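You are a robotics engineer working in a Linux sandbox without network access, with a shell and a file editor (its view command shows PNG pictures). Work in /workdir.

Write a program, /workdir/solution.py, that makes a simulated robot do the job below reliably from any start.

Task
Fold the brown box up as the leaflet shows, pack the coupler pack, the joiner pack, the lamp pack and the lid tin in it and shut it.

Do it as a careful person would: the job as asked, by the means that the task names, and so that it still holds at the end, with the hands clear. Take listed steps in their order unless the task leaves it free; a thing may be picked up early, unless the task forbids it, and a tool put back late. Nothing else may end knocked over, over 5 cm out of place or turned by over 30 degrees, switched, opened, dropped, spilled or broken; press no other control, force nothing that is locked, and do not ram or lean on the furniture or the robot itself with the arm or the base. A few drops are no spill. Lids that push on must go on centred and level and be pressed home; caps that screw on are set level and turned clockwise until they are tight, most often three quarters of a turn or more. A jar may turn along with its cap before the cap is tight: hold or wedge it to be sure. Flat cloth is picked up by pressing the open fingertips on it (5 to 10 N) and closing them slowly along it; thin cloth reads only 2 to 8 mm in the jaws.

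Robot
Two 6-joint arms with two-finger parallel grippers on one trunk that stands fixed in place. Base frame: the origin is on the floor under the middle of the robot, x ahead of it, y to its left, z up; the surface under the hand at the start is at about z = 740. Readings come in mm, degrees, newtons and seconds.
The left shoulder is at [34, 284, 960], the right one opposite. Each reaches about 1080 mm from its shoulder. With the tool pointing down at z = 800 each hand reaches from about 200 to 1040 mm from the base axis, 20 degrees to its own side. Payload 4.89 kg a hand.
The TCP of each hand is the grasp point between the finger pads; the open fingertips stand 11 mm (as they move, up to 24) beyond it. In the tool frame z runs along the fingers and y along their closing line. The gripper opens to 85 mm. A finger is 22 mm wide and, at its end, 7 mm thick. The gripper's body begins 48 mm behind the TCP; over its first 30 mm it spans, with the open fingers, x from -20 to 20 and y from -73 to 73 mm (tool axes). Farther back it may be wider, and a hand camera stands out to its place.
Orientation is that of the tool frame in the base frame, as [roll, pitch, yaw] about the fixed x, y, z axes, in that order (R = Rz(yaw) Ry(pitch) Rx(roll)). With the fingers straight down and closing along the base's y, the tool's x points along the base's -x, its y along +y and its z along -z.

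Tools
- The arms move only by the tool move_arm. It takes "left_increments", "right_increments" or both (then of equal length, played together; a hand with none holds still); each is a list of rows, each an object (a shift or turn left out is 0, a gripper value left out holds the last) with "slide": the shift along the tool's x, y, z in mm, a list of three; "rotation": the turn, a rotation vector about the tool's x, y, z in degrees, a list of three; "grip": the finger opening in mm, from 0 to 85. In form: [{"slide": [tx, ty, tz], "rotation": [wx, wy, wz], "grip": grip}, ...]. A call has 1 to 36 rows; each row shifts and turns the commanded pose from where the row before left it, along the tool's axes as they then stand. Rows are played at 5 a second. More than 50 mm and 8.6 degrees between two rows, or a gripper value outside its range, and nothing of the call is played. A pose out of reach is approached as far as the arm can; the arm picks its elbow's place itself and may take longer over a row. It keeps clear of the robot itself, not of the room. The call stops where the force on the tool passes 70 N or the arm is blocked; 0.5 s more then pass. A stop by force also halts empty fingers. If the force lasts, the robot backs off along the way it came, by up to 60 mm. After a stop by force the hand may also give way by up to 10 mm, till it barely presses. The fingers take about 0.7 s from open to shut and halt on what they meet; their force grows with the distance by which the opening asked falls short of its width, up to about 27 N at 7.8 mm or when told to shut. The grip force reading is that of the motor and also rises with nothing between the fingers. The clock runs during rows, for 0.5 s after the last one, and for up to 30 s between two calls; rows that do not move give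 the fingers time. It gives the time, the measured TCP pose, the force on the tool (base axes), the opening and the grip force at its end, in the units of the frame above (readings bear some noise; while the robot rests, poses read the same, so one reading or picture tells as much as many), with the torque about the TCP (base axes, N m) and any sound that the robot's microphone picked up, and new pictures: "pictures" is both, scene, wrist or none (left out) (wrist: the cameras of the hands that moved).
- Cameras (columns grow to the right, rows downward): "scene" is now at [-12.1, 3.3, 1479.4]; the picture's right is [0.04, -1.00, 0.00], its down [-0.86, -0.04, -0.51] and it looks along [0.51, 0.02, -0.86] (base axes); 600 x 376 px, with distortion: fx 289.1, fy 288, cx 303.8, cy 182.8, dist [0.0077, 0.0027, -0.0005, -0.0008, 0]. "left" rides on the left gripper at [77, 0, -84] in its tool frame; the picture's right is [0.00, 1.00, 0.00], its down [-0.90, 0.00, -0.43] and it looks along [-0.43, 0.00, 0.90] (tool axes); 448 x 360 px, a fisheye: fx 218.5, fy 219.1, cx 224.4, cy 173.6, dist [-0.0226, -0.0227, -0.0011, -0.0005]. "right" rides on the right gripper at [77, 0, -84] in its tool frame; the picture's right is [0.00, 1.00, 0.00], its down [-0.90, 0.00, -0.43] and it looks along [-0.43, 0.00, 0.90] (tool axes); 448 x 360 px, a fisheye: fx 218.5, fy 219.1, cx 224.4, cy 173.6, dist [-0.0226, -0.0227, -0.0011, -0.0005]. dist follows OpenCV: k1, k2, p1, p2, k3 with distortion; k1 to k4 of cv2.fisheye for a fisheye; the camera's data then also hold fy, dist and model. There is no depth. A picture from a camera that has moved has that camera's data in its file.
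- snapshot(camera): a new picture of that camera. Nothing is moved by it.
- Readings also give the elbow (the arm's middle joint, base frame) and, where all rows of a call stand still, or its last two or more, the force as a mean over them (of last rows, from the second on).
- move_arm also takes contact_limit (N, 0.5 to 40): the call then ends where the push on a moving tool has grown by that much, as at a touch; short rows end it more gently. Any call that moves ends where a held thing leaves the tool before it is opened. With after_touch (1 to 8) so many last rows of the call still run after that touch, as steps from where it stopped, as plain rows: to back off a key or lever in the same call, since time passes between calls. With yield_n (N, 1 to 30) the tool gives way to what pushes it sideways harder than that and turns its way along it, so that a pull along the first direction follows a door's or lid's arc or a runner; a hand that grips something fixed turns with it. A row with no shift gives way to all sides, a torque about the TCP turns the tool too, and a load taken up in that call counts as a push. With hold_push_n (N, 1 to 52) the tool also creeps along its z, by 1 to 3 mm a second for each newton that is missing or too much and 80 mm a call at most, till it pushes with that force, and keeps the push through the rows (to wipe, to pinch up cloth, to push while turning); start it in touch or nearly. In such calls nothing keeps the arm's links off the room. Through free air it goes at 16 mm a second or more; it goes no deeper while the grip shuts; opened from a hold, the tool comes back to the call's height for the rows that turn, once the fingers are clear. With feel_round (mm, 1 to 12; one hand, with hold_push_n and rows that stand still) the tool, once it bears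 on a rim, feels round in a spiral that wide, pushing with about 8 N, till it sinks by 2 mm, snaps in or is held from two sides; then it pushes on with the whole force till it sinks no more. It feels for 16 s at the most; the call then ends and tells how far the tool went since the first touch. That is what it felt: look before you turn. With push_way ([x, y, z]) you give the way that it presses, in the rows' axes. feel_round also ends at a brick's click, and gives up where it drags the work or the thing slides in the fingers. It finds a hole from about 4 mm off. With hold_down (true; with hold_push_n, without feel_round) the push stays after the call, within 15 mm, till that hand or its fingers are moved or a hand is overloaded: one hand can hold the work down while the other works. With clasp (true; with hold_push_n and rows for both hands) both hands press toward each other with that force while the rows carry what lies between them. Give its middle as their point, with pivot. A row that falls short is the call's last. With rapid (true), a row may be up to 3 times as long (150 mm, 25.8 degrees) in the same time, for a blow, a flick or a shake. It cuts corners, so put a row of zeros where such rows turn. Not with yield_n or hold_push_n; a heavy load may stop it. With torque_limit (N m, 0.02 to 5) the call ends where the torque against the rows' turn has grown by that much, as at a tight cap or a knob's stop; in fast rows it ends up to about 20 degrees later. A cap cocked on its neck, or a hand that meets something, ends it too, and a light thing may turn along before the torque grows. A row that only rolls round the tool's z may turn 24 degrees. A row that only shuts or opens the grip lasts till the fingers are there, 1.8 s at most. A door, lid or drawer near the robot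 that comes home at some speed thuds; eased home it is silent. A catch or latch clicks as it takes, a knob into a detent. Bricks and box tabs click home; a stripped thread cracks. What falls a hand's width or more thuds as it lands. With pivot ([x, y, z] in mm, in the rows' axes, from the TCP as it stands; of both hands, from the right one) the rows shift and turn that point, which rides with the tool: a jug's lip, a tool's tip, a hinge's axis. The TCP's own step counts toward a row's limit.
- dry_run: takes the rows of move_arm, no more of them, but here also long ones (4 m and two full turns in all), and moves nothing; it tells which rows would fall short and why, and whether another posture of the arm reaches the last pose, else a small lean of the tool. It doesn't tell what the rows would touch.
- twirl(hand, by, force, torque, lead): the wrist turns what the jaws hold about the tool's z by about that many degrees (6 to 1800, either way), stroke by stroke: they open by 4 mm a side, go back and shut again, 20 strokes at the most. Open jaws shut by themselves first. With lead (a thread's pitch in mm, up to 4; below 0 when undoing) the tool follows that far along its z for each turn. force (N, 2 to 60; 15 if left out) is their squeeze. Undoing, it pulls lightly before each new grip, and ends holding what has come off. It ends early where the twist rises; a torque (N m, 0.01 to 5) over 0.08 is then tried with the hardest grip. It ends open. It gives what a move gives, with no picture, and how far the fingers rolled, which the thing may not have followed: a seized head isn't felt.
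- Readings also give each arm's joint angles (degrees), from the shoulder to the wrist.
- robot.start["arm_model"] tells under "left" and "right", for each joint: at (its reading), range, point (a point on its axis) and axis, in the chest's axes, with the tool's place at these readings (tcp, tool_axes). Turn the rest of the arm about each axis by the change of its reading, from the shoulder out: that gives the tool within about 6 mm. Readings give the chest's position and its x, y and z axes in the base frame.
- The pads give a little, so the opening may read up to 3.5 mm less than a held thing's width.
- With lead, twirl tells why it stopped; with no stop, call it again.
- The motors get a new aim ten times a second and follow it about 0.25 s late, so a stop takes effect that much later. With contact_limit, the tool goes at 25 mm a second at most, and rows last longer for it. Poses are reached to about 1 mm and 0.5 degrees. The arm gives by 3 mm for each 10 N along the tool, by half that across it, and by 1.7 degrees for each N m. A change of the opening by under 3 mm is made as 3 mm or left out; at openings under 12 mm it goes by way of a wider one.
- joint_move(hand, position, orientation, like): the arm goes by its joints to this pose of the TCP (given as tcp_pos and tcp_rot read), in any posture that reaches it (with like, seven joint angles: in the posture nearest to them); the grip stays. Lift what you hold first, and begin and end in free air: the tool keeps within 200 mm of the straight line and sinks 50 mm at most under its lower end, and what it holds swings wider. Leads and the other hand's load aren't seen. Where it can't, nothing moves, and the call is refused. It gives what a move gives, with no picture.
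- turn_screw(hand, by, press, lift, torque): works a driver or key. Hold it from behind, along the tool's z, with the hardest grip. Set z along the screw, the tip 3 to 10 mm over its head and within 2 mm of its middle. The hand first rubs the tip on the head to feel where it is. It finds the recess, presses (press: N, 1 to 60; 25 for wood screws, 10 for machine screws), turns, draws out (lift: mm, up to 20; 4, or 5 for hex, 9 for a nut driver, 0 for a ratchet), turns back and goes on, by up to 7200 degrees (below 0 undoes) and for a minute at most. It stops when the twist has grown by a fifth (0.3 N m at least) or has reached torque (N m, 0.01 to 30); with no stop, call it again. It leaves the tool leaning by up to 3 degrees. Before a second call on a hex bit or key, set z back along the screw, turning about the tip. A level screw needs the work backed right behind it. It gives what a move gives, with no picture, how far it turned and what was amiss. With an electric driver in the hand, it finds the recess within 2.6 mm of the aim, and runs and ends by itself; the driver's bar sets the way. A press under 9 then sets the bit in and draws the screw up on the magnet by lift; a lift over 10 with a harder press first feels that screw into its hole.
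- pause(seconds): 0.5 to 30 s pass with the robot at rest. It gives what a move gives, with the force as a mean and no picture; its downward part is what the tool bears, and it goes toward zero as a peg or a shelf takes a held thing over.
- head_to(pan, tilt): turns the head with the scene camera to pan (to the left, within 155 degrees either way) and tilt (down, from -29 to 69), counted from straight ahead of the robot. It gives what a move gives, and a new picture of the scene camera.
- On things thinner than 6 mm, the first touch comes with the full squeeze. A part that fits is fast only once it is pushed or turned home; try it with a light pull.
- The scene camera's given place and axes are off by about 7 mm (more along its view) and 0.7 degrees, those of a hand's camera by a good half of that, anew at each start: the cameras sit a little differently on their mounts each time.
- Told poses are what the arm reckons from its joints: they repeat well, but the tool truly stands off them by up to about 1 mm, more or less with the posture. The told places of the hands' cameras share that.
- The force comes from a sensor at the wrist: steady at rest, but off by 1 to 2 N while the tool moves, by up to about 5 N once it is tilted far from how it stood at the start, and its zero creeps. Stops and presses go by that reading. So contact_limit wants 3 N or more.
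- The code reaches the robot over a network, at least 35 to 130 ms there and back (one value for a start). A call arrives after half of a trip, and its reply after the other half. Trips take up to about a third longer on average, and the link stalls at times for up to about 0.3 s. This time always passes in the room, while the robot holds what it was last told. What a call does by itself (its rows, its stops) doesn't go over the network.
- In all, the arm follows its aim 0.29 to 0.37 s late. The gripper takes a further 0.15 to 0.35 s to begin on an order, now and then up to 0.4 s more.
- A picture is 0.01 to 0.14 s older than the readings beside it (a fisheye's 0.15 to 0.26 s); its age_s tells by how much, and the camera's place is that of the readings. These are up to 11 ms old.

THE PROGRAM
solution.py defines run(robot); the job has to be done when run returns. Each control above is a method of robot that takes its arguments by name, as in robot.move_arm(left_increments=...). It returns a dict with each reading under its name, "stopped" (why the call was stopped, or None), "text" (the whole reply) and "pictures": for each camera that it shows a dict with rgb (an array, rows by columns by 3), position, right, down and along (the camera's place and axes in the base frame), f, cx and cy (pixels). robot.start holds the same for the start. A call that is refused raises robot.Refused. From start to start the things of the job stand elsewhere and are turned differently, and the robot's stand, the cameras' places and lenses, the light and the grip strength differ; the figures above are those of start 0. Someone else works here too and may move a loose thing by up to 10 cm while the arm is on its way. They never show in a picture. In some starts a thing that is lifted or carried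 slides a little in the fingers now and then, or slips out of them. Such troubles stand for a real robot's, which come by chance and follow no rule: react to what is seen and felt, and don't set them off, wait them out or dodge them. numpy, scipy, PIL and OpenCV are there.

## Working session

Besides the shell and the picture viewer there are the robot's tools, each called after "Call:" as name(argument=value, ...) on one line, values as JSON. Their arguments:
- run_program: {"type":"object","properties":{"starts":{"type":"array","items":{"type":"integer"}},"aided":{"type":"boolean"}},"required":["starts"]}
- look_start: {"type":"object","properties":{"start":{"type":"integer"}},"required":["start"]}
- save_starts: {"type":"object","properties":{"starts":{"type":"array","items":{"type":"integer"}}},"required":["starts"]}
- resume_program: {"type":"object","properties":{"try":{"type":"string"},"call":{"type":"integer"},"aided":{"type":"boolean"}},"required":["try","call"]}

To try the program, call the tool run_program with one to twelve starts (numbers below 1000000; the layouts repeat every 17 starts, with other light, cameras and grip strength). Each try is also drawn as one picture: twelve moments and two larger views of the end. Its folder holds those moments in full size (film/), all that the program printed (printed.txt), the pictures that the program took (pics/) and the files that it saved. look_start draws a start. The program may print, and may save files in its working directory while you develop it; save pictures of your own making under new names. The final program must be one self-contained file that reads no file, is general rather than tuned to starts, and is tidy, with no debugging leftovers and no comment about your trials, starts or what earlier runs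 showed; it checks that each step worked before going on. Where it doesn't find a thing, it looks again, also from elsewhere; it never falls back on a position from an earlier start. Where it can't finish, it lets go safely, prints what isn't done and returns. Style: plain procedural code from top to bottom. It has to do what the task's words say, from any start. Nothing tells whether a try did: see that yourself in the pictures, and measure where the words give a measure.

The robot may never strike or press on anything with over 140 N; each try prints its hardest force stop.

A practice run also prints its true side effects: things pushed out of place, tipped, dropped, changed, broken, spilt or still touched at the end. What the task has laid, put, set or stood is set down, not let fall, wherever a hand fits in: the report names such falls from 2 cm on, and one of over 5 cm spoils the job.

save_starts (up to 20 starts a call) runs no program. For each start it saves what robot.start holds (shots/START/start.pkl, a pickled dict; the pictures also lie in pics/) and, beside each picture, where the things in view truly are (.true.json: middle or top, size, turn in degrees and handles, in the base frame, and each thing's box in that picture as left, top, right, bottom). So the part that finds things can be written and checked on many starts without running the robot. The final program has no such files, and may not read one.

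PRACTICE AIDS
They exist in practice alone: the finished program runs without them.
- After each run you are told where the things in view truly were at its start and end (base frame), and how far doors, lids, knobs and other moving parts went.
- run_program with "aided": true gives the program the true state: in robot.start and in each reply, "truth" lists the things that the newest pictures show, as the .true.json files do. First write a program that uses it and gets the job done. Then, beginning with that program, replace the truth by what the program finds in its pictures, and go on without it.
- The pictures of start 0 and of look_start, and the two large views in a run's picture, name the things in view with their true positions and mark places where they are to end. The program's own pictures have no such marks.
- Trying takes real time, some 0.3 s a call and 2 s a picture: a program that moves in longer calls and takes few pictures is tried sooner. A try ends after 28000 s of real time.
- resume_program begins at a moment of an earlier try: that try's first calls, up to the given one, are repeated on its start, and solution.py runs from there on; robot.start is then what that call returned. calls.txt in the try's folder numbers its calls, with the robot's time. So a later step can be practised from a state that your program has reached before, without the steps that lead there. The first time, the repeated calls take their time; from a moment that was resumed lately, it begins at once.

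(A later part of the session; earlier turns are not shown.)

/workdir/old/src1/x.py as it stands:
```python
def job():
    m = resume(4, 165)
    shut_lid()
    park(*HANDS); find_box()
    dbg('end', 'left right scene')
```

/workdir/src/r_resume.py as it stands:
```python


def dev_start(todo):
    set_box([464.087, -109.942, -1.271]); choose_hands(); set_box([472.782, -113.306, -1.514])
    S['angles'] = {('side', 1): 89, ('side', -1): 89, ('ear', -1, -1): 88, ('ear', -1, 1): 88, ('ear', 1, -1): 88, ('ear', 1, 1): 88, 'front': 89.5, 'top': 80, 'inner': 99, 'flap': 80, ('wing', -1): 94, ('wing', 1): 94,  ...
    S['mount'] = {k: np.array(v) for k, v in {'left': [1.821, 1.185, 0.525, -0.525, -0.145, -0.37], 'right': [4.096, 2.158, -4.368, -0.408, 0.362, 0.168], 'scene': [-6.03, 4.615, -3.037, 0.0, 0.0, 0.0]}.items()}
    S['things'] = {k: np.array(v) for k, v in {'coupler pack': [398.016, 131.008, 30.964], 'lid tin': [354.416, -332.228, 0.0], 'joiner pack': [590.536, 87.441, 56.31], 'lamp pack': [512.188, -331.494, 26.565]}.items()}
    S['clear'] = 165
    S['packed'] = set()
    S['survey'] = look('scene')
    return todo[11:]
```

```bash
cd /workdir && ls && ls src old dev && wc -l src/*.py && cat src/x.py && cat dev/b.sh dev/rs.py
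```

```text
__pycache__
dev
old
pics
runs
shots
solution.py
solution_052.py
src
start0
v
dev:
b.sh
build.sh
cam.py
coarse.py
col.py
crop.py
e.py
e0.py
e1.py
e2.py
e3.py
ear.py
fit2.py
fit3.py
fitt.py
geo.py
hyp.py
last.sh
lastpics.py
lib0.py
margins.sh
masks.py
mk.sh
mont.py
moved.py
near.py
ov.py
ov2.py
res.py
rs.py
show.png
show.py
steps.py
sum.sh
top.py
tt.py
vis.py

old:
src1
src2

src:
a_base.py
b_see.py
b_things.py
c_fold.py
d_pack.py
e_job.py
r_resume.py
x.py
z_dev.py
  297 src/a_base.py
  254 src/b_see.py
  185 src/b_things.py
  384 src/c_fold.py
  228 src/d_pack.py
   71 src/e_job.py
   11 src/r_resume.py
   16 src/x.py
   53 src/z_dev.py
 1499 total


real_carry = carry
DROPS = {'coupler pack': 0.0, 'lid tin': 0.55, 'joiner pack': 1.0, 'lamp pack': 0.75}
def carry(hand, span, path):
    name = S['carried']
    if name in DROPS and len(path) > 2:
        k = DROPS.pop(name)
        real_carry(hand, span, path[:-1])
        p = np.array(path[-2][0]) * (1 - k) + k * np.array(path[-1][0])
        real_carry(hand, span, [(p, path[-1][1])])
        grip(hand, span + 5); grip(hand, span - 9)
        T, _ = snap(['scene', 'left', 'right']); t = T.get(name)
        log('DROPPED', name, p, to_box(t['centre']) if t else None, t and t.get('size'))
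        return real_carry(hand, span, path[-1:])
    return real_carry(hand, span, path)
#!/bin/bash
/workdir/dev/build.sh a_base.py b_see.py b_things.py c_fold.py d_pack.py e_job.py z_dev.py "$@"
"""rs.py RUN TIME STEP [extra.py]: build a solution that resumes RUN at the last call up to TIME, from step number STEP."""
import sys, glob, pickle, subprocess, numpy as np
run, t, step = sys.argv[1], float(sys.argv[2]), int(sys.argv[3])
calls = [l.split() for l in open(f'/workdir/runs/{run}/calls.txt') if l[0].isdigit()]
call = [c for c in calls if float(c[1]) <= t][-1]
ds = [pickle.load(open(f, 'rb')) for f in sorted(glob.glob(f'/workdir/runs/{run}/d*.pkl'))]
k = max(i for i, d in enumerate(ds) if d['t'] <= t); d = ds[min(k + 1, len(ds) - 1)]
L = lambda a: [round(float(x), 3) for x in a]
src = f'''

def dev_start(todo):
    set_box({L(ds[8]['box'])}); choose_hands(); set_box({L(d['box'])})
    S['angles'] = {ds[k]['angles']}
    S['mount'] = {{k: np.array(v) for k, v in { {k: L(v) for k, v in d['mount'].items()} }.items()}}
    S['things'] = {{k: np.array(v) for k, v in { {k: L(v) for k, v in d['things'].items()} }.items()}}
    S['clear'] = {165 if step > 10 else 115}
    S['packed'] = set({'THINGS' if step > 11 else ''})
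    S['survey'] = look('scene')
    return todo[{step}:{sys.argv[4] if len(sys.argv) > 4 else ''}]
'''
open('/workdir/src/r_resume.py', 'w').write(src)
subprocess.run(['/workdir/dev/b.sh', 'r_resume.py'] + sys.argv[5:])
print('call', call)
```

Call:
resume_program(try="064_start37", call=369, aided=true)

```text
start 37: the program ran to its end; ended at 1312 s after 481 calls; force stops 0; side effects: joiner pack was let fall 4 cm into its place; lamp pack was let fall 4 cm into its place; picture: runs/065_start37/film.png
truly, at the start (base frame, mm): brown box middle [464.0, -110.0, 741.0], turned -92.0 degrees; coupler pack middle [397.0, 133.0, 749.0], turned 31.0 degrees; brown box inside top [465.0, -110.0, 743.0], turned -92.0 degrees; joiner pack middle [591.0, 88.0, 749.0], turned -120.0 degrees; lamp pack middle [437.0, -316.0, 749.0], turned 30.0 degrees; lid tin middle [353.0, -331.0, 749.0], turned -14.0 degrees; brown box left back ear middle [548.0, 1.0, 741.0], turned to 0.0 degrees (shut 90.0, open 0.0); brown box left lid wing middle [627.0, -11.0, 741.0], turned to 0.0 degrees (shut 90.0, open 0.0); brown box left side middle [467.0, 4.0, 741.0], turned to 0.0 degrees (shut 90.0, open 0.0); folded red t-shirt middle [440.0, -537.0, 771.0], turned 1.0 degrees; folded red t-shirt middle [447.0, -527.0, 750.0], turned -1.0 degrees; brown box right side middle [461.0, -224.0, 741.0], turned to 0.0 degrees (shut 90.0, open 0.0); brown box back wall middle [545.0, -113.0, 741.0], turned to -0.0 degrees (shut 90.0, open 0.0); brown box lid middle [622.0, -115.0, 741.0], turned to -0.0 degrees (shut 90.0, open 0.0); brown box left front ear middle [383.0, 6.0, 741.0], turned to -0.0 degrees (shut 90.0, open 0.0); brown box right back ear middle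 [542.0, -226.0, 741.0], turned to 0.0 degrees (shut 90.0, open 0.0)
truly, at the end (base frame, mm): brown box middle [470.0, -109.0, 741.0], turned -91.0 degrees; coupler pack middle [496.0, -76.0, 752.0], turned 88.0 degrees; brown box inside top [471.0, -109.0, 743.0], turned -91.0 degrees; joiner pack middle [446.0, -73.0, 752.0], turned -92.0 degrees; lamp pack middle [498.0, -170.0, 762.0], turned 124.0 degrees; lid tin middle [449.0, -177.0, 765.0], turned -8.0 degrees; brown box right lid wing middle [591.0, -198.0, 822.0], turned to 95.8 degrees (shut 90.0, open 0.0); brown box lid flap middle [632.0, -113.0, 860.0], turned to 81.9 degrees (shut 90.0, open 0.0); brown box left side middle [472.0, -17.0, 764.0], turned to 88.6 degrees (shut 90.0, open 0.0); brown box left lid wing middle [595.0, -26.0, 822.0], turned to 94.0 degrees (shut 90.0, open 0.0); brown box right back ear middle [526.0, -177.0, 765.0], turned to 85.7 degrees (shut 90.0, open 0.0); brown box lid middle [602.0, -112.0, 808.0], turned to 0.5 degrees (shut 90.0, open 0.0); brown box right side middle [467.0, -201.0, 764.0], turned to 88.6 degrees (shut 90.0, open 0.0); brown box left back ear middle [528.0, -44.0, 765.0], turned to 87.8 degrees (shut 90.0, open 0.0); brown box back wall middle [546.0, -111.0, 757.0], turned to 42.0 degrees (shut 90.0, open 0.0); brown box wall top middle [414.0, -108.0, 787.0], turned to 77.6 degrees (shut 90.0, open 0.0)
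truly, parts that move: brown box left back ear turns from 90 (shut) to 0 (open) degrees: 0 at the start, -3.3 to 153.8 on the way, 87.8 at the end; brown box left lid wing turns from 90 (shut) to 0 (open) degrees: 0 at the start, 0 to 164 on the way, 94 at the end; brown box left side turns from 90 (shut) to 0 (open) degrees: 0 at the start, 0 to 136 on the way, 88.6 at the end; brown box right side turns from 90 (shut) to 0 (open) degrees: 0 at the start, 0 to 136 on the way, 88.6 at the end; brown box back wall turns from 90 (shut) to 0 (open) degrees: -0 at the start, -0.2 to 83.7 on the way, 42 at the end; brown box lid turns from 90 (shut) to 0 (open) degrees: -0 at the start, -0.6 to 13.4 on the way, 0.5 at the end; brown box left front ear turns from 90 (shut) to 0 (open) degrees: -0 at the start, -3.3 to 154.7 on the way, 89.6 at the end; brown box right back ear turns from 90 (shut) to 0 (open) degrees: 0 at the start, -3.3 to 153.8 on the way, 85.7 at the end
Trouble while trying to pack the things: the lid tin was not found
Trouble while trying to pack the things: the lid tin was not found
Trouble while trying to pack the things: the lid tin was not found
Not done: pack the things; shut the lid
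```

```bash
cd /workdir && cat runs/065_start37/log.txt | cut -c1-220 | head -120; cat src/d_pack.py src/e_job.py
```

```text
[676] === pack the things 
    coupler pack d2 [-80.  243.9] 32 err [ 2.2 -0.3] -0 z9
[684] down | l [-80.  245.1   5.9] F[ 1.2  0.5 -0.9] w81 
[687] gripped 62 | l [-79.9 244.9   5.2] F[ 0.6  0.3 -0.9] w62 
    way [-80.  243.9 -80.  150. ]
DROPPED coupler pack [-80. 150.  64.] [-80.8 151.2   9. ] [62.0, 40.0, 19.0]
[700] lost | l [27.1 35.  63.7] F[ 1.1  0.5 -0.8] w53 
    coupler pack d4 [-79.  152.1] -88 err [1.8 0.9] 1 z9
[714] down | l [-78.8 151.5   5.6] F[ 0.9  0.5 -0.2] w80 
[718] gripped 62 | l [-78.7 151.6   5.5] F[0.3 1.  1.5] w62 
    way [-79.  152.1 -79.  150. ]
    find d5 0.92 moved [1.  1.2 0. ] err [ 1.7  1.  -0.5]  BW=43 FW=90 IW=101 LBE=88 LLW=94 LS=89 flap=82 RBE=88 WT=78
[725] over slot, off [ 0.4 -0.3] True | l [26.  33.7 65.4] F[ 0.5  1.  -0.8] w62 
[731] set down | l [25.6 33.4  8.5] F[0.2 0.8 0.2] w62 STOP stopped in row 17 (left hand): the force on the tool changed by as much as was asked; the commanded pose now l
    coupler pack d6 [27.5 34.3] 89 err [4.1 0.6] -0 z12
    lid tin d7 [-113.7 -221.2] 1 err [1.4 0.8] 0 z9
[751] down | r [-114.1 -220.7    5.7] F[ 0.6 -0.4 -0.1] w62 
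[754] gripped 45 | r [-114.2 -220.5    5.7] F[ 0.1 -0.1  0.1] w44 
    way [-113.7 -221.2 -113.7 -150. ]
[764] !! | r [-36.1 -89.3  64.1] F[-0.2  0.3  0.2] w36 STOP stopped in row 2 (right hand): the held thing left the tool; the commanded pose is now the measured one
DROPPED lid tin [-36.3 -90.   64. ] [-26.8 -74.6  26. ] [45.0, 45.0, 18.0]
[766] lost | r [ 26.7 -40.5  63.9] F[-0.2  0.9 -0.2] w36 
    lid tin d10 [-18.5 -73.7] 1 err [8.3 1. ] 0 z26
[785] down | r [-18.  -74.    5.4] F[0.6 0.3 0.2] w63 
[788] gripped 45 | r [-17.9 -73.9   3.8] F[ 1.  -0.3  0.9] w36 
    joiner pack d51 [113.5 203.6] 62 err [1.5 0.6] 1 z9
[1039] down | l [113.3 203.9   5.7] F[0.9 0.1 0. ] w78 
[1042] gripped 60 | l [113.2 203.9   5.7] F[ 0.8 -0.3 -0.8] w60 
    way [113.5 203.6 113.5 160.   20.  160.   20.  150. ]
DROPPED joiner pack [-21.  36.  64.] [-22.7  36.5  12. ] [60.0, 36.0, 18.0]
[1056] lost | l [-21.   36.4  63.4] F[ 0.9  0.3 -1.1] w51 
    joiner pack d53 [-17.  38.] -89 err [5.7 1.5] 2 z12
[1068] down | l [-16.4  37.9   6.5] F[ 0.7 -0.2  2.2] w78 
[1071] gripped 60 | l [-16.5  37.6   5.4] F[ 0.8  0.4 -0.2] w60 
    way [-17.  38. -17.  38.]
    find d54 0.86 moved [-2.9  3.4  0.2] err [ 1.9  0.4 -0.3]  BW=42 FW=90 IW=101 LBE=88 LLW=94 LS=89 RBE=88 RS=89 WT=78
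[1076] over slot, off [ 2.1 -2.7] True | l [-17.9  32.3  65. ] F[ 0.6  0.6 -1.8] w60 
[1082] set down | l [-19.2  34.7   5.3] F[ 1.1  0.4 -0.3] w60 STOP stopped in row 17 (left hand): the force on the tool changed by as much as was asked; the commanded pose now l
    joiner pack d55 [-18.4  35.9] 89 err [7.3 0.9] -0 z12
    lamp pack d56 [  45.2 -226.6] 28 err [ 1.1 -1.1] -0 z9
[1102] down | r [  45.6 -226.4    6. ] F[-0.2 -0.3 -0.5] w70 
[1106] gripped 52 | r [  45.6 -226.5    5.6] F[ 0.2 -0.4  0.7] w51 
    way [  45.2 -226.6   45.2 -150.    20.  -150.    20.  -150. ]
DROPPED lamp pack [-10.8 -66.8  64. ] [ 28.5 -61.7  22. ] [52.0, 38.0, 19.0]
[1119] lost | r [-20.7 -39.4  63.5] F[ 0.2 -0.2 -0.5] w43 
    lamp pack d65 [ 36.  -56.3] -53 err [7.5 5.4] 2 z22
[1174] down | r [ 37.2 -56.8  46.2] F[ 1.  -1.1  3.2] w70 STOP stopped in row 6 (right hand): the force on the tool changed by as much as was asked; the commanded pose now l
    lamp pack d66 [ 35.7 -56.6] -53 err [7.2 5.2] 2 z22
[1181] down | r [ 35.2 -56.3  46.6] F[-0.4 -0.6  1.7] w70 STOP stopped in row 6 (right hand): the force on the tool changed by as much as was asked; the commanded pose now l
    lamp pack d67 [ 35.9 -56.4] -53 err [7.4 5.3] 2 z22
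[1187] down | r [ 35.8 -56.1  46.4] F[-0.   0.8  1.7] w70 STOP stopped in row 6 (right hand): the force on the tool changed by as much as was asked; the commanded pose now l
    lamp pack d68 [ 35.9 -56.8] -53 err [7.4 4. ] 2 z22
[1193] down | r [ 36.  -56.8  46.6] F[0.1 0.6 2.1] w70 STOP stopped in row 6 (right hand): the force on the tool changed by as much as was asked; the commanded pose now l
    find d69 0.85 moved [ 1.3 -1.2  0.3] err [ 2.2 -0.8  0.1]  IW=101 LBE=88 LLW=94 LS=89 RBE=86 RFE=90 RLW=96 RS=89 WT=78
    coupler pack d70 [25.  36.8] -89 err [1.7 2.6] 2 z12
    lid tin d70 [-20.8 -72.3] 1 err [ 1.2 -4.8] 0 z25
    joiner pack d70 [-26.2  37.8] 88 err [0.5 1.4] -1 z12
    lamp pack d70 [ 39.1 -11.5] -20 err [12.3 48.2] 35 z22
TROUBLE the lid tin was not found
     FAILED BW=42 LBE=88 LLW=94 LS=89 flap=82 RBE=86 RLW=96 RS=89 WT=78 [ 2.2 -0.8  0.1]
[1242] === pack the things 
TROUBLE the lid tin was not found
     FAILED BW=42 LBE=88 LLW=94 LS=89 flap=82 RBE=86 RLW=96 RS=89 WT=78 [ 2.2 -0.8  0.1]
[1277] === pack the things 
TROUBLE the lid tin was not found
     FAILED BW=42 LBE=88 LLW=94 LS=89 flap=82 RBE=86 RLW=96 RS=89 WT=78 [ 2.2 -0.8  0.1]
NOT DONE pack the things
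     end BW=42 LBE=88 LLW=94 LS=89 flap=82 RBE=86 RLW=96 RS=89 WT=78 [ 2.2 -0.8  0.1]


# ---------------------------------------------------------------- moving the things

def room_for_hand(points, place, camera, opening):
    """How far these points stay from an upright hand that comes straight down on a place."""
    x, y, z = ((points - place) @ rz(camera)).T

    def room(middle, half_x, half_y):
        return np.hypot(np.maximum(np.abs(x - middle) - half_x, 0), np.maximum(np.abs(y) - half_y, 0))

    body = room(0, np.interp(z, [35, 45, 75, 105], [11, 16, 20, 42]), np.interp(z, [30, 42, 70], [opening / 2 + 7, opening / 2 + 12, 73]))
    return np.where(z > 75, np.minimum(body, room(55, 55, 35)), body).min()


def obstacles(name):
    """Points on all that stands up from the table near the box, except this thing."""
    points = np.concatenate([panel_points(S['angles'])] + [rim(n) for n in S['things'] if n != name])
    return points[points[:, 2] > 6]


def hand_for(name):
    """The hand on the thing's side of the box, unless the thing is out of its reach."""
    at = S['things'][name][:2]
    near = 'left' if at[1] > S['box'][1] else 'right'
    return min(near, other(near), key=lambda hand: max(np.linalg.norm(at - ARM_AXIS[hand]), 900))


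def best_grasp(hand, name):
    """The camera's side, the thing's span between the jaws and their opening; end to end, wherever there is room for that."""
    (place, heading), (length, breadth, _) = thing(name), THINGS[name]['size']
    points = obstacles(name)
    sides = [(heading + a, length if a % 180 else breadth) for a in range(0, 360, 90 if length > breadth else 15)]

    def merit(grasp):
        camera, span, opening = grasp
        room = room_for_hand(points, place, camera, opening)
        return (wrist_room(hand, place, tool(camera)) > 15, min(room, 3), span,
                min(room, 15) + (opening - span) - 10 * cosd(camera + S['box'][2]))

    return max([(camera, span, span + gap) for camera, span in sides for gap in (18, 9)], key=merit)


def pick_up(hand, name):
    """Grip a thing where it lies. Returns its span between the jaws, or None if it isn't in them."""
    for _ in range(5):
        (place, heading), (camera, span, opening) = thing(name), best_grasp(hand, name)
        travel(hand, place + UP * 62, tool(camera), opening, 40)
        if not sight_thing(look(hand), name, S['things'][name], 150):
            search_for(name)
            park(other(hand))
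        elif np.linalg.norm(thing(name)[0][:2] - tip(hand)[:2]) < 8 and abs(wrap(thing(name)[1] - heading, 180)) < 12:
            break
    else:
        return None
    compare(name)
    place, R = thing(name)[0], tool(camera + wrap(thing(name)[1] - heading, 180))
    move(hand, [(place + UP * 62, R, opening)])
    stopped = move(hand, [(place + UP * 6, R, opening)], 5, contact_limit=5)
    say('down', hand)
    if not stopped or tip(hand)[2] < 10:
        move(hand, [(place + UP * 5.5, R, span)])
        S['carried'] = name
        grip(hand, span - 9)
        say(f'gripped {span}', hand)
        if abs(width(hand) - span + 1) < 4:
            return span
        S['carried'] = None
        move(hand, [(place + UP * 6, R, opening)])
    rise(hand, 62)
    return None


def carry(hand, span, path):
    """Take the held thing along a path of (fingertip place, orientation). Returns whether it is still held."""
    for place, R in path:
        for _ in range(2):
            stopped = move(hand, [(place, R, span - 9)], 20)
            if abs(width(hand) - span) > 6:
                say('lost', hand)
                return False
            if not stopped:
                break
    return True


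def set_down(hand, span):
    """Lower the held thing till it bears, and let go. Returns whether it was set down flat."""
    place, R = aimed(hand)
    for _ in range(3):
        move(hand, [((place[0], place[1], -2), R, span - 9)], 4, contact_limit=4)
        if tip(hand)[2] < 22 or abs(width(hand) - span) > 6:
            break
    say('set down', hand)
    held, place = abs(width(hand) - span) <= 6, tip(hand)
    move(hand, [(place, R, span + 6)])
    move(hand, [((place[0], place[1], 64), R, span + 6)], 12)
    S['carried'] = None
    return held and place[2] < 22


def free_place(name):
    """The nearest place on bare table that is well away from the flat blank and from the other things."""
    grid = plane(S['things'][name], 420, 6.0)
    votes = 0
    for view in S['survey']:
        masks = colours(view)
        bare = masks['brown'] - masks['white'] - masks['red'] - masks['green'] - masks['blue']
        votes = votes + np.nan_to_num(sample(bare, project(view, grid)))
    distance = np.linalg.norm(grid[..., :2] - S['things'][name][:2], axis=2)
    bare = ndimage.distance_transform_edt(np.pad((votes > 0) | (distance < 45), 1))[1:-1, 1:-1] * 6 > 44
    bare &= np.abs(np.linalg.norm(grid[..., :2], axis=2) - 600) < 330
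    taken = np.concatenate([panel_points({})] + [rim(n) for n in S['things'] if n != name])
    places = to_box(grid[bare])
    room = KDTree(taken[:, :2]).query(places[:, :2])[0]
    places, room = (a[(np.abs(places[:, 1]) > 140) | (np.abs(places[:, 0] - 48) > 205)] for a in (places, room))
    if not len(places):
        raise RuntimeError(f'there is no free place for the {name}')
    return places[np.argmin(np.linalg.norm(places - thing(name)[0], axis=1) + 12 * np.maximum(75 - room, 0))]


def put_aside(hand, name, span):
    """Carry the held thing to a free place, as low as what lies between allows, and set it down."""
    start, R = aimed(hand)
    goal = free_place(name)
    log('    aside', name, start, goal)
    points = obstacles(name)
    beside = KDTree(np.linspace(start, goal, 40)[:, :2]).query(points[:, :2])[0] < 55
    height = max([LOW, *points[beside, 2] + 18])
    if carry(hand, span, [((p[0], p[1], height), R) for p in (start, goal)]):
        set_down(hand, span)
        S['things'][name][:2] = to_base(goal)[:2]
    else:
        lost_hold(hand, name)


def lost_hold(hand, name):
    """The thing has slipped out of the jaws: it will be looked for under where they are."""
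    S['carried'] = None
    S['things'][name][:2] = to_base(tip(hand))[:2]
    place, R = aimed(hand)
    move(hand, [((place[0], place[1], max(place[2], 64)), R, S['opening'][hand])], 15)


def clear_away(name):
    """Move a thing that lies where the fingers have to work."""
    hand = hand_for(name)
    park(other(hand))
    span = pick_up(hand, name)
    if span:
        put_aside(hand, name, span)
    park(hand)


# ---------------------------------------------------------------- packing

def way_to_box(name, start, held, span):
    """A low path from where a thing was picked up to beside the box. It goes round the lid as closely as the hand allows."""
    (u, v, _), points = start, obstacles(name)

    def room(p):
        return room_for_hand(points[points[:, 2] > LOW - 12], (*p, LOW), bearing(held[:, 0]), span)

    low = [(u, v), np.clip((u, v), [-115, -150], [20, 150])]
    for wide in np.sign(v) * np.arange(150, 240, 10) if u > 20 else []:
        low = [(u, v), (min(u, 200), wide), (20, wide), (20, 150 * np.sign(v))]
        if min(room(p) for a, b in zip(low, low[1:3]) for p in np.linspace(a, b, 12)) >= min(room(low[0]), 15):
            break
    log('    way', np.array(low).ravel())
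    return [((*p, LOW), held) for p in low[:-1]] + [((*low[-1], z), held) for z in (LOW, OVER_WALL)]


def pack(name):
    """Put a thing in its place in the box. Returns whether it was then seen to lie there."""
    hand, slot = hand_for(name), np.array(THINGS[name]['slot'], float)
    park(other(hand))
    span = pick_up(hand, name)
    if not span:
        return False
    if span < THINGS[name]['size'][0]:
        put_aside(hand, name, span)
        return False
    R = facing(hand, (*slot, 0), 180)
    path = way_to_box(name, *aimed(hand), span) + [((*slot, OVER_WALL), R)]
    for _ in range(4):
        if not carry(hand, span, path):
            lost_hold(hand, name)
            return False
        moved = find_box()
        sighting = spot_thing(S['views'][HANDS.index(hand)], name, to_base(tip(hand)), 35, OVER_WALL - 6)
        off = to_box([*sighting[1][:2], 0])[:2] - slot if sighting else tip(hand)[:2] - slot
        say(f'over slot, off {off} {bool(sighting)}', hand)
        path = [((*(tip(hand)[:2] - off), OVER_WALL), R)]
        if moved < 8:
            break
    if not carry(hand, span, path):
        lost_hold(hand, name)
        return False
    flat = set_down(hand, span)
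    S['things'][name][:2] = to_base([*slot, 0])[:2]
    seen = sight_thing(look(hand), name, S['things'][name], 55)
    compare(name)
    return flat and seen and np.linalg.norm(thing(name)[0][:2] - slot) < 14


def lying_in_box():
    """The things that are seen from above to lie in the box, clear of where the flap and the wings will go."""
    hand = S['hand'][-S['mirror']]
    park(*HANDS)
    find_box()
    travel(hand, (77, 0, 175), tool(180), 85, 40)
    views = look(hand)
    seen = [name for name in THINGS if sight_thing(views, name, S['origin'], 100)]
    for name in THINGS:
        compare(name)
    return {name for name in seen if (np.abs(rim(name)[:, :2] - [5, 0]) < [53, 86]).all()}


def pack_all():
    for _ in range(3):
        for name in THINGS:
            for _ in range(6):
                if name not in S['packed'] and pack(name):
                    S['packed'].add(name)
        S['packed'] = lying_in_box()
        if len(S['packed']) == len(THINGS):
            return True
    return False


# ---------------------------------------------------------------- the job

def choose_hands():
    """Each hand works on the side of the box nearer to it; the mirror says on which side the one that faces the front isn't."""
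    left_side = 1 if cosd(S['box'][2]) > 0 else -1
    S['hand'] = {left_side: 'left', -left_side: 'right'}
    S['mirror'] = left_side if sind(S['box'][2] - 6) > 0 else -left_side
    return True


def steps():
    return [
        ('find the box and the things', lambda: survey() or choose_hands()),
        ('fold the first side up', lambda: fold_side(-S['mirror'])),
        ('fold the second side up', lambda: fold_side(S['mirror'])),
        ('fold the first two ears in', lambda: fold_ears(S['mirror'])),
        ('fold the other two ears in', lambda: fold_ears(-S['mirror'])),
        ('fold the front wall up', crease_front),
        ('roll the inner wall over and click its tabs home', roll_front),
        ('fold the flap up', fold_flap),
        ('fold the first wing up', lambda: fold_wing(S['mirror'])),
        ('fold the second wing up', lambda: fold_wing(-S['mirror'])),
        ('raise the back wall', raise_back_wall),
        ('pack the things', pack_all),
        ('shut the lid', shut_lid),
    ]


def let_go():
    """Set down what is held and take both hands away."""
    for hand in HANDS:
        if S['opening'][hand] < width(hand) - 3:
            if S['carried']:
                set_down(hand, width(hand))
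            else:
                grip(hand, min(width(hand) + 18, 85))
        rise(hand, S['clear'])


def run(robot):
    S.update(robot=robot, clicks=0, aim={}, clear=SAFE, margin=6, slack=0, angles={}, things={}, packed=set(), carried=None)
    set_box((450, 0, 0))
    note(robot.start)
    S['opening'] = {hand: min(85.0, width(hand)) for hand in HANDS}
    for hand in HANDS:
        aim_from_reading(hand)
    todo = steps()
    todo = dev_start(todo)
    failures = 0
    while todo and failures < 3:
        say(f'=== {todo[0][0]}')
        try:
            done = todo[0][1]()
        except (RuntimeError, robot.Refused) as trouble:
            print(f'Trouble while trying to {todo[0][0]}: {trouble}')
            log('TROUBLE', trouble)
            done = False
        if done:
            todo, failures, S['slack'] = todo[1:], 0, 0
        else:
            failures += 1
            dbg('FAILED', 'left right scene')
            let_go()
    if todo:
        print('Not done:', '; '.join(what for what, _ in todo))
        log('NOT DONE', todo[0][0])
    else:
        print('The box is folded, packed and shut.')
    dbg('end', 'left right scene')
```

View /workdir/runs/065_start37/film.png

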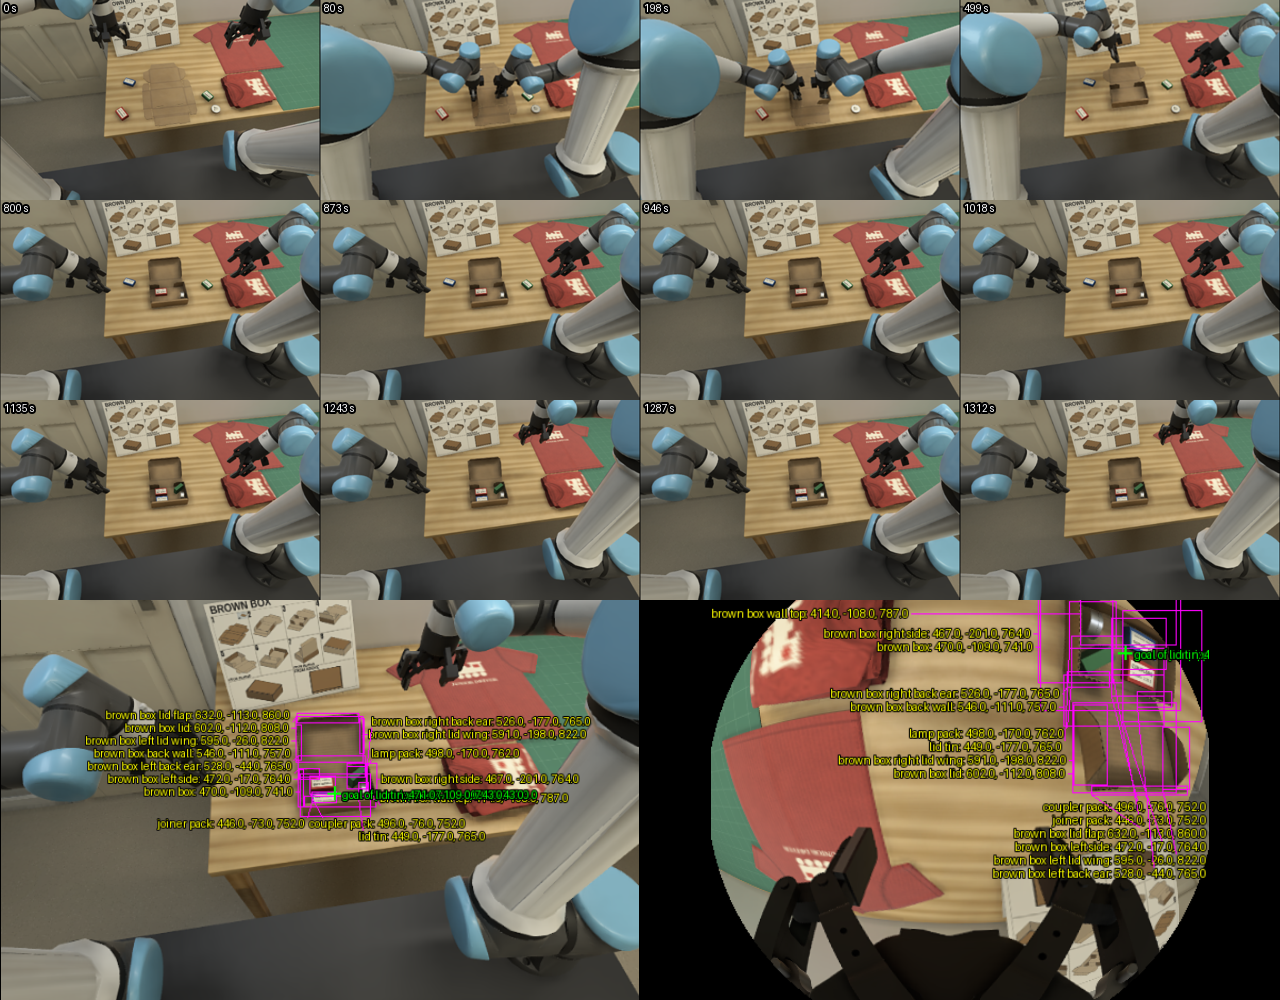

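```bash
cd /workdir && cat src/a_base.py
```

```text
"""Fold the mailer box from its flat blank, pack four small things in it and shut it.

Lengths are in mm and angles in degrees. Most places are given in the box's own frame: its origin lies on the
table under the middle of the box's floor, u points toward the lid, v to the left of that and z up.
"""
import cv2
import numpy as np
from scipy import ndimage
from scipy.optimize import least_squares
from scipy.spatial import KDTree
from scipy.spatial.transform import Rotation

TABLE = 740.0
SAFE = 115.0                      # fingertips travel at this height over the table
LOW = 52.0                        # ... at this one with a thing between them
OVER_WALL = 64.0                  # ... and at this one to take it into the box
UP = np.array([0.0, 0.0, 1.0])
DOWN = np.diag([-1.0, 1.0, -1.0])
HANDS = ('left', 'right')
ARM_AXIS = {'left': np.array([60.0, 420.0]), 'right': np.array([60.0, -420.0])}

S = {}                            # what the program knows at the moment


# ---------------------------------------------------------------- geometry

def sind(a):
    return np.sin(np.radians(a))


def cosd(a):
    return np.cos(np.radians(a))


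def wrap(a, span=360):
    return (a + span / 2) % span - span / 2


def unit(a):
    return np.array([cosd(a), sind(a), 0.0])


def bearing(d):
    return np.degrees(np.arctan2(d[1], d[0]))


def turn(rotvec):
    return Rotation.from_rotvec(np.radians(rotvec)).as_matrix()


def turn_of(R):
    return np.degrees(Rotation.from_matrix(R).as_rotvec())


def rz(a):
    return turn(UP * a)


def set_box(pose):
    """Take pose (x, y, heading) as the box's frame."""
    S['box'] = np.array(pose, float)
    S['origin'], S['axes'] = np.array([pose[0], pose[1], TABLE]), rz(pose[2])


def to_base(p):
    return S['origin'] + np.asarray(p, float) @ S['axes'].T


def to_box(p):
    return (np.asarray(p, float) - S['origin']) @ S['axes']


def tool(camera, toward=0, lean=0):
    """Fingers down, the hand's camera on the side `camera`, the hand's body leaning to the side `toward`."""
    return turn(unit(toward + 90) * lean) @ rz(camera - 180) @ DOWN


def finger_reach(opening):
    """How far the fingertips stand beyond the TCP."""
    return float(np.interp(opening, [0, 20, 40, 60, 75, 85], [23.9, 23.9, 22.3, 18.8, 14.6, 11.0]))


def other(hand):
    return 'left' if hand == 'right' else 'right'


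# ---------------------------------------------------------------- arms

def note(reply):
    S['reply'] = reply
    S['clicks'] += sum(line.count('click') for line in reply['text'].splitlines() if 'heard' in line)
    return reply


def pose(hand):
    R = Rotation.from_euler('xyz', S['reply'][hand + '_tcp_rot'], degrees=True).as_matrix()
    return np.array(S['reply'][hand + '_tcp_pos'], float), R


def width(hand):
    return S['reply'][hand + '_width']


def tip(hand):
    p, R = pose(hand)
    return to_box(p + R[:, 2] * finger_reach(width(hand)))


def force(hand):
    return np.array(S['reply'][hand + '_contact_force']) @ S['axes']


def aim_from_reading(hand):
    """Reckon the pose that the arm is aiming at from where it stands and how far it gives under its load."""
    p, R = pose(hand)
    load = np.array(S['reply'][hand + '_contact_force'])
    if np.linalg.norm(load) > 2.5:
        p = p - R @ (np.array([0.15, 0.15, 0.3]) * (load @ R))
    S['aim'][hand] = (p, R)


def wrist(hand, p, R):
    """Where the wrist is, seen from above, with the TCP in this pose; and the bearing of the arm that leads to it."""
    at = (p - 242 * R[:, 2])[:2]
    out = at - ARM_AXIS[hand]
    offset = np.degrees(np.arcsin(134 / max(np.linalg.norm(out), 150)))
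    return at, bearing(out) + (offset if hand == 'left' else -offset)


def wrist_links(hand, p, R):
    at, arm = wrist(hand, p, R)
    return np.linspace(at, at - 100 * unit(arm)[:2], 6)


def within_reach(hand, p, R):
    """The orientation, leaned about the fingertips at p as far as it takes to suit the arm's reach, the trunk and the other arm."""
    top = p - 266 * R[:, 2]
    out, height = top[:2] - ARM_AXIS[hand], top[2] - TABLE
    near = np.interp(height, [300, 400], [296, 235]) + S['slack']
    far = np.interp(height, [270, 380, 500], [905, 892, 858]) - S['slack']
    shift = out * (np.clip(np.linalg.norm(out), near, far) / np.linalg.norm(out) - 1)
    body, camera = p - 140 * R[:, 2], p + R @ [77, 0, -108]
    for part, least_x, least_z in [(body, 215, 240), (camera, 200, 106)]:
        shift[0] = max(shift[0], 2.6 * min(least_x - part[0], TABLE + least_z - part[2]) + S['slack'])
    gaps = wrist_links(hand, p - 24 * R[:, 2], R)[:, None] - wrist_links(other(hand), *S['aim'][other(hand)])
    gap = min(gaps.reshape(-1, 2), key=np.linalg.norm)
    shift = shift + gap * max(0, (112 + S['slack']) / max(np.linalg.norm(gap), 60) - 1)
    log_lean(hand, shift, gap)
    return turn(0.225 * np.cross(UP, [*shift, 0])) @ R


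def wrist_and_lean(hand, p, R):
    """Split an orientation into the camera's bearing, counted so that the wrist never has to pass its stop, and a lean."""
    axis = np.cross(UP, -R[:, 2])
    lean = axis * np.degrees(np.arccos(np.clip(-R[2, 2], -1, 1))) / max(np.linalg.norm(axis), 1e-9)
    stop = wrist(hand, p, R)[1]
    return stop + (bearing((turn(-lean) @ R)[:, 0]) - stop) % 360, lean


def wrist_room(hand, place, R):
    """How many degrees the wrist has left before its stop, in a pose given in the box's frame."""
    p, R = to_base(place), S['axes'] @ R
    return abs(wrap(wrist_and_lean(hand, p, R)[0] - wrist(hand, p, R)[1]))


def facing(hand, place, camera, toward=0, lean=0):
    """The orientation asked for, or the same with the camera on the far side where the wrist can't take it."""
    R = tool(camera, toward, lean)
    return R if wrist_room(hand, place, R) > 25 else tool(camera + 180, toward, lean)


def rows_along(hand, path, step):
    """Rows for move_arm along a path of (fingertip place, orientation, opening) in the box's frame."""
    p0, R0 = S['aim'][hand]
    rows = []
    for place, R, opening in path:
        R1 = within_reach(hand, to_base(place), S['axes'] @ R)
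        p1 = to_base(place) - R1[:, 2] * finger_reach(opening)
        (a0, lean0), (a1, lean1) = wrist_and_lean(hand, p0, R0), wrist_and_lean(hand, p1, R1)
        swing = np.hypot(a1 - a0, np.linalg.norm(lean1 - lean0))
        n = int(max(1, np.ceil(np.linalg.norm(p1 - p0) / step), np.ceil(swing / 7.5)))
        shift, opening0 = (p1 - p0) / n, S['opening'][hand]
        for k in np.arange(1, n + 1) / n:
            Rk = turn(lean0 + k * (lean1 - lean0)) @ rz(a0 + k * (a1 - a0) - 180) @ DOWN
            rows.append({'slide': (shift @ R0).tolist(), 'rotation': turn_of(R0.T @ Rk).tolist(),
                         'grip': float(opening0 + k * (opening - opening0))})
            R0 = Rk
        p0, S['opening'][hand] = p1, opening
    return rows


def follow_rows(hand, rows):
    """Keep track of the arm's aim through rows that it has played; in free air, readings correct the reckoning."""
    p, R = S['aim'][hand]
    for row in rows:
        p, R = p + R @ row.get('slide', [0, 0, 0]), R @ turn(row.get('rotation', [0, 0, 0]))
    if np.linalg.norm(force(hand)) < 1.8 and tip(hand)[2] > 6 or tip(hand)[2] > SAFE - 10 and np.linalg.norm(force(hand)) < 5:
        at, turned = pose(hand)
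        off, askew = at - p, turn_of(R.T @ turned)
        p = p + off * (1 if np.linalg.norm(off) > 1.6 else 0.3)
        R = R @ turn(askew * (1 if np.linalg.norm(askew) > 0.7 else 0.3))
    S['aim'][hand] = (p, R)


def play(hand, rows, **options):
    """Play rows for one hand. Returns why it stopped before their end, or None."""
    for first in range(0, len(rows), 36):
        reply = note(S['robot'].move_arm(**{hand + '_increments': rows[first:first + 36]}, **options))
        if reply['stopped']:
            log_stop([hand])
            for each in HANDS:
                aim_from_reading(each)
            return reply['stopped']
        if 'out of reach' in reply['text']:
            log_short(reply)
            S['slack'] = min(S['slack'] + 10, 40)
            aim_from_reading(hand)
            return 'out of reach'
        follow_rows(hand, rows[first:first + 36])
    return None


def move(hand, path, step=10, **options):
    """Follow a path that has to be within reach. Returns why the hand stopped before its end, or None."""
    stopped = play(hand, rows_along(hand, path, step), **options)
    if stopped == 'out of reach':
        raise RuntimeError(f'the {hand} arm could not follow its path')
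    return stopped


def grip(hand, opening):
    S['opening'][hand] = opening
    play(hand, [{'grip': opening}, {}])


def wait(seconds):
    note(S['robot'].pause(seconds=seconds))


def aimed(hand):
    """The fingertip place and orientation that the arm is aiming at, in the box's frame."""
    p, R = S['aim'][hand]
    return to_box(p + R[:, 2] * finger_reach(S['opening'][hand])), S['axes'].T @ R


def rise(hand, height=SAFE):
    place, R = aimed(hand)
    if place[2] < height - 1:
        for _ in range(3):
            if not play(hand, rows_along(hand, [((place[0], place[1], height), R, S['opening'][hand])], 25)):
                break


def detour(hand, place):
    """A waypoint, if one is needed, that takes the hand round the other one on its way to a place."""
    start, (at, R) = aimed(hand)[0][:2], aimed(other(hand))
    body, way = (at - 150 * R[:, 2])[:2], place[:2] - start
    k = (body - start) @ way / max(way @ way, 1.0)
    off = start + k * way - body
    if not 0.1 < k < 0.9 or np.linalg.norm(off) > 210:
        return []
    return [body + off * 220 / max(np.linalg.norm(off), 1.0)]


def travel(hand, place, R, opening, within=4):
    """Go up, across and down to a place in free air, and make sure of getting there."""
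    place = np.array(place, float)
    height = max(place[2], S['clear'])
    for _ in range(3):
        at, turned = aimed(hand)
        if np.linalg.norm(at[:2] - place[:2]) > 30 or np.linalg.norm(turn_of(turned.T @ R)) > 40:
            rise(hand, S['clear'])
            path = [((u, v, height), R, opening) for u, v in detour(hand, place) + [place[:2]]]
            play(hand, rows_along(hand, path + [(place, R, opening)] * bool(height > place[2]), 35))
        else:
            play(hand, rows_along(hand, [((*place[:2], max(place[2], at[2])), R, opening), (place, R, opening)], 25))
        if np.linalg.norm(tip(hand) - place) < within:
            return
    raise RuntimeError(f'the {hand} hand could not reach its place')


def park(*hands):
    """Take hands out of the way, each to its own side, with their cameras looking at the box."""
    for hand in hands:
        side = 1 if hand == 'left' else -1
        place = to_box([np.clip(S['box'][0] - 20, 400, 520), S['box'][1] + 270 * side, TABLE + 190])
        out = bearing(place - [40, 0, 0])
        if np.linalg.norm(tip(hand) - place) > 25:
            travel(hand, place, tool(out, out, 30), 85, 40)


def bear_down(hand, newtons):
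    """Press straight down, and keep pressing while the other hand works."""
    R = S['aim'][hand][1]
    play(hand, [{}] * 4, hold_push_n=newtons, hold_down=True, push_way=(-R[2]).tolist())
    aim_from_reading(hand)
    S['aim'][hand] = (S['aim'][hand][0], R)
```

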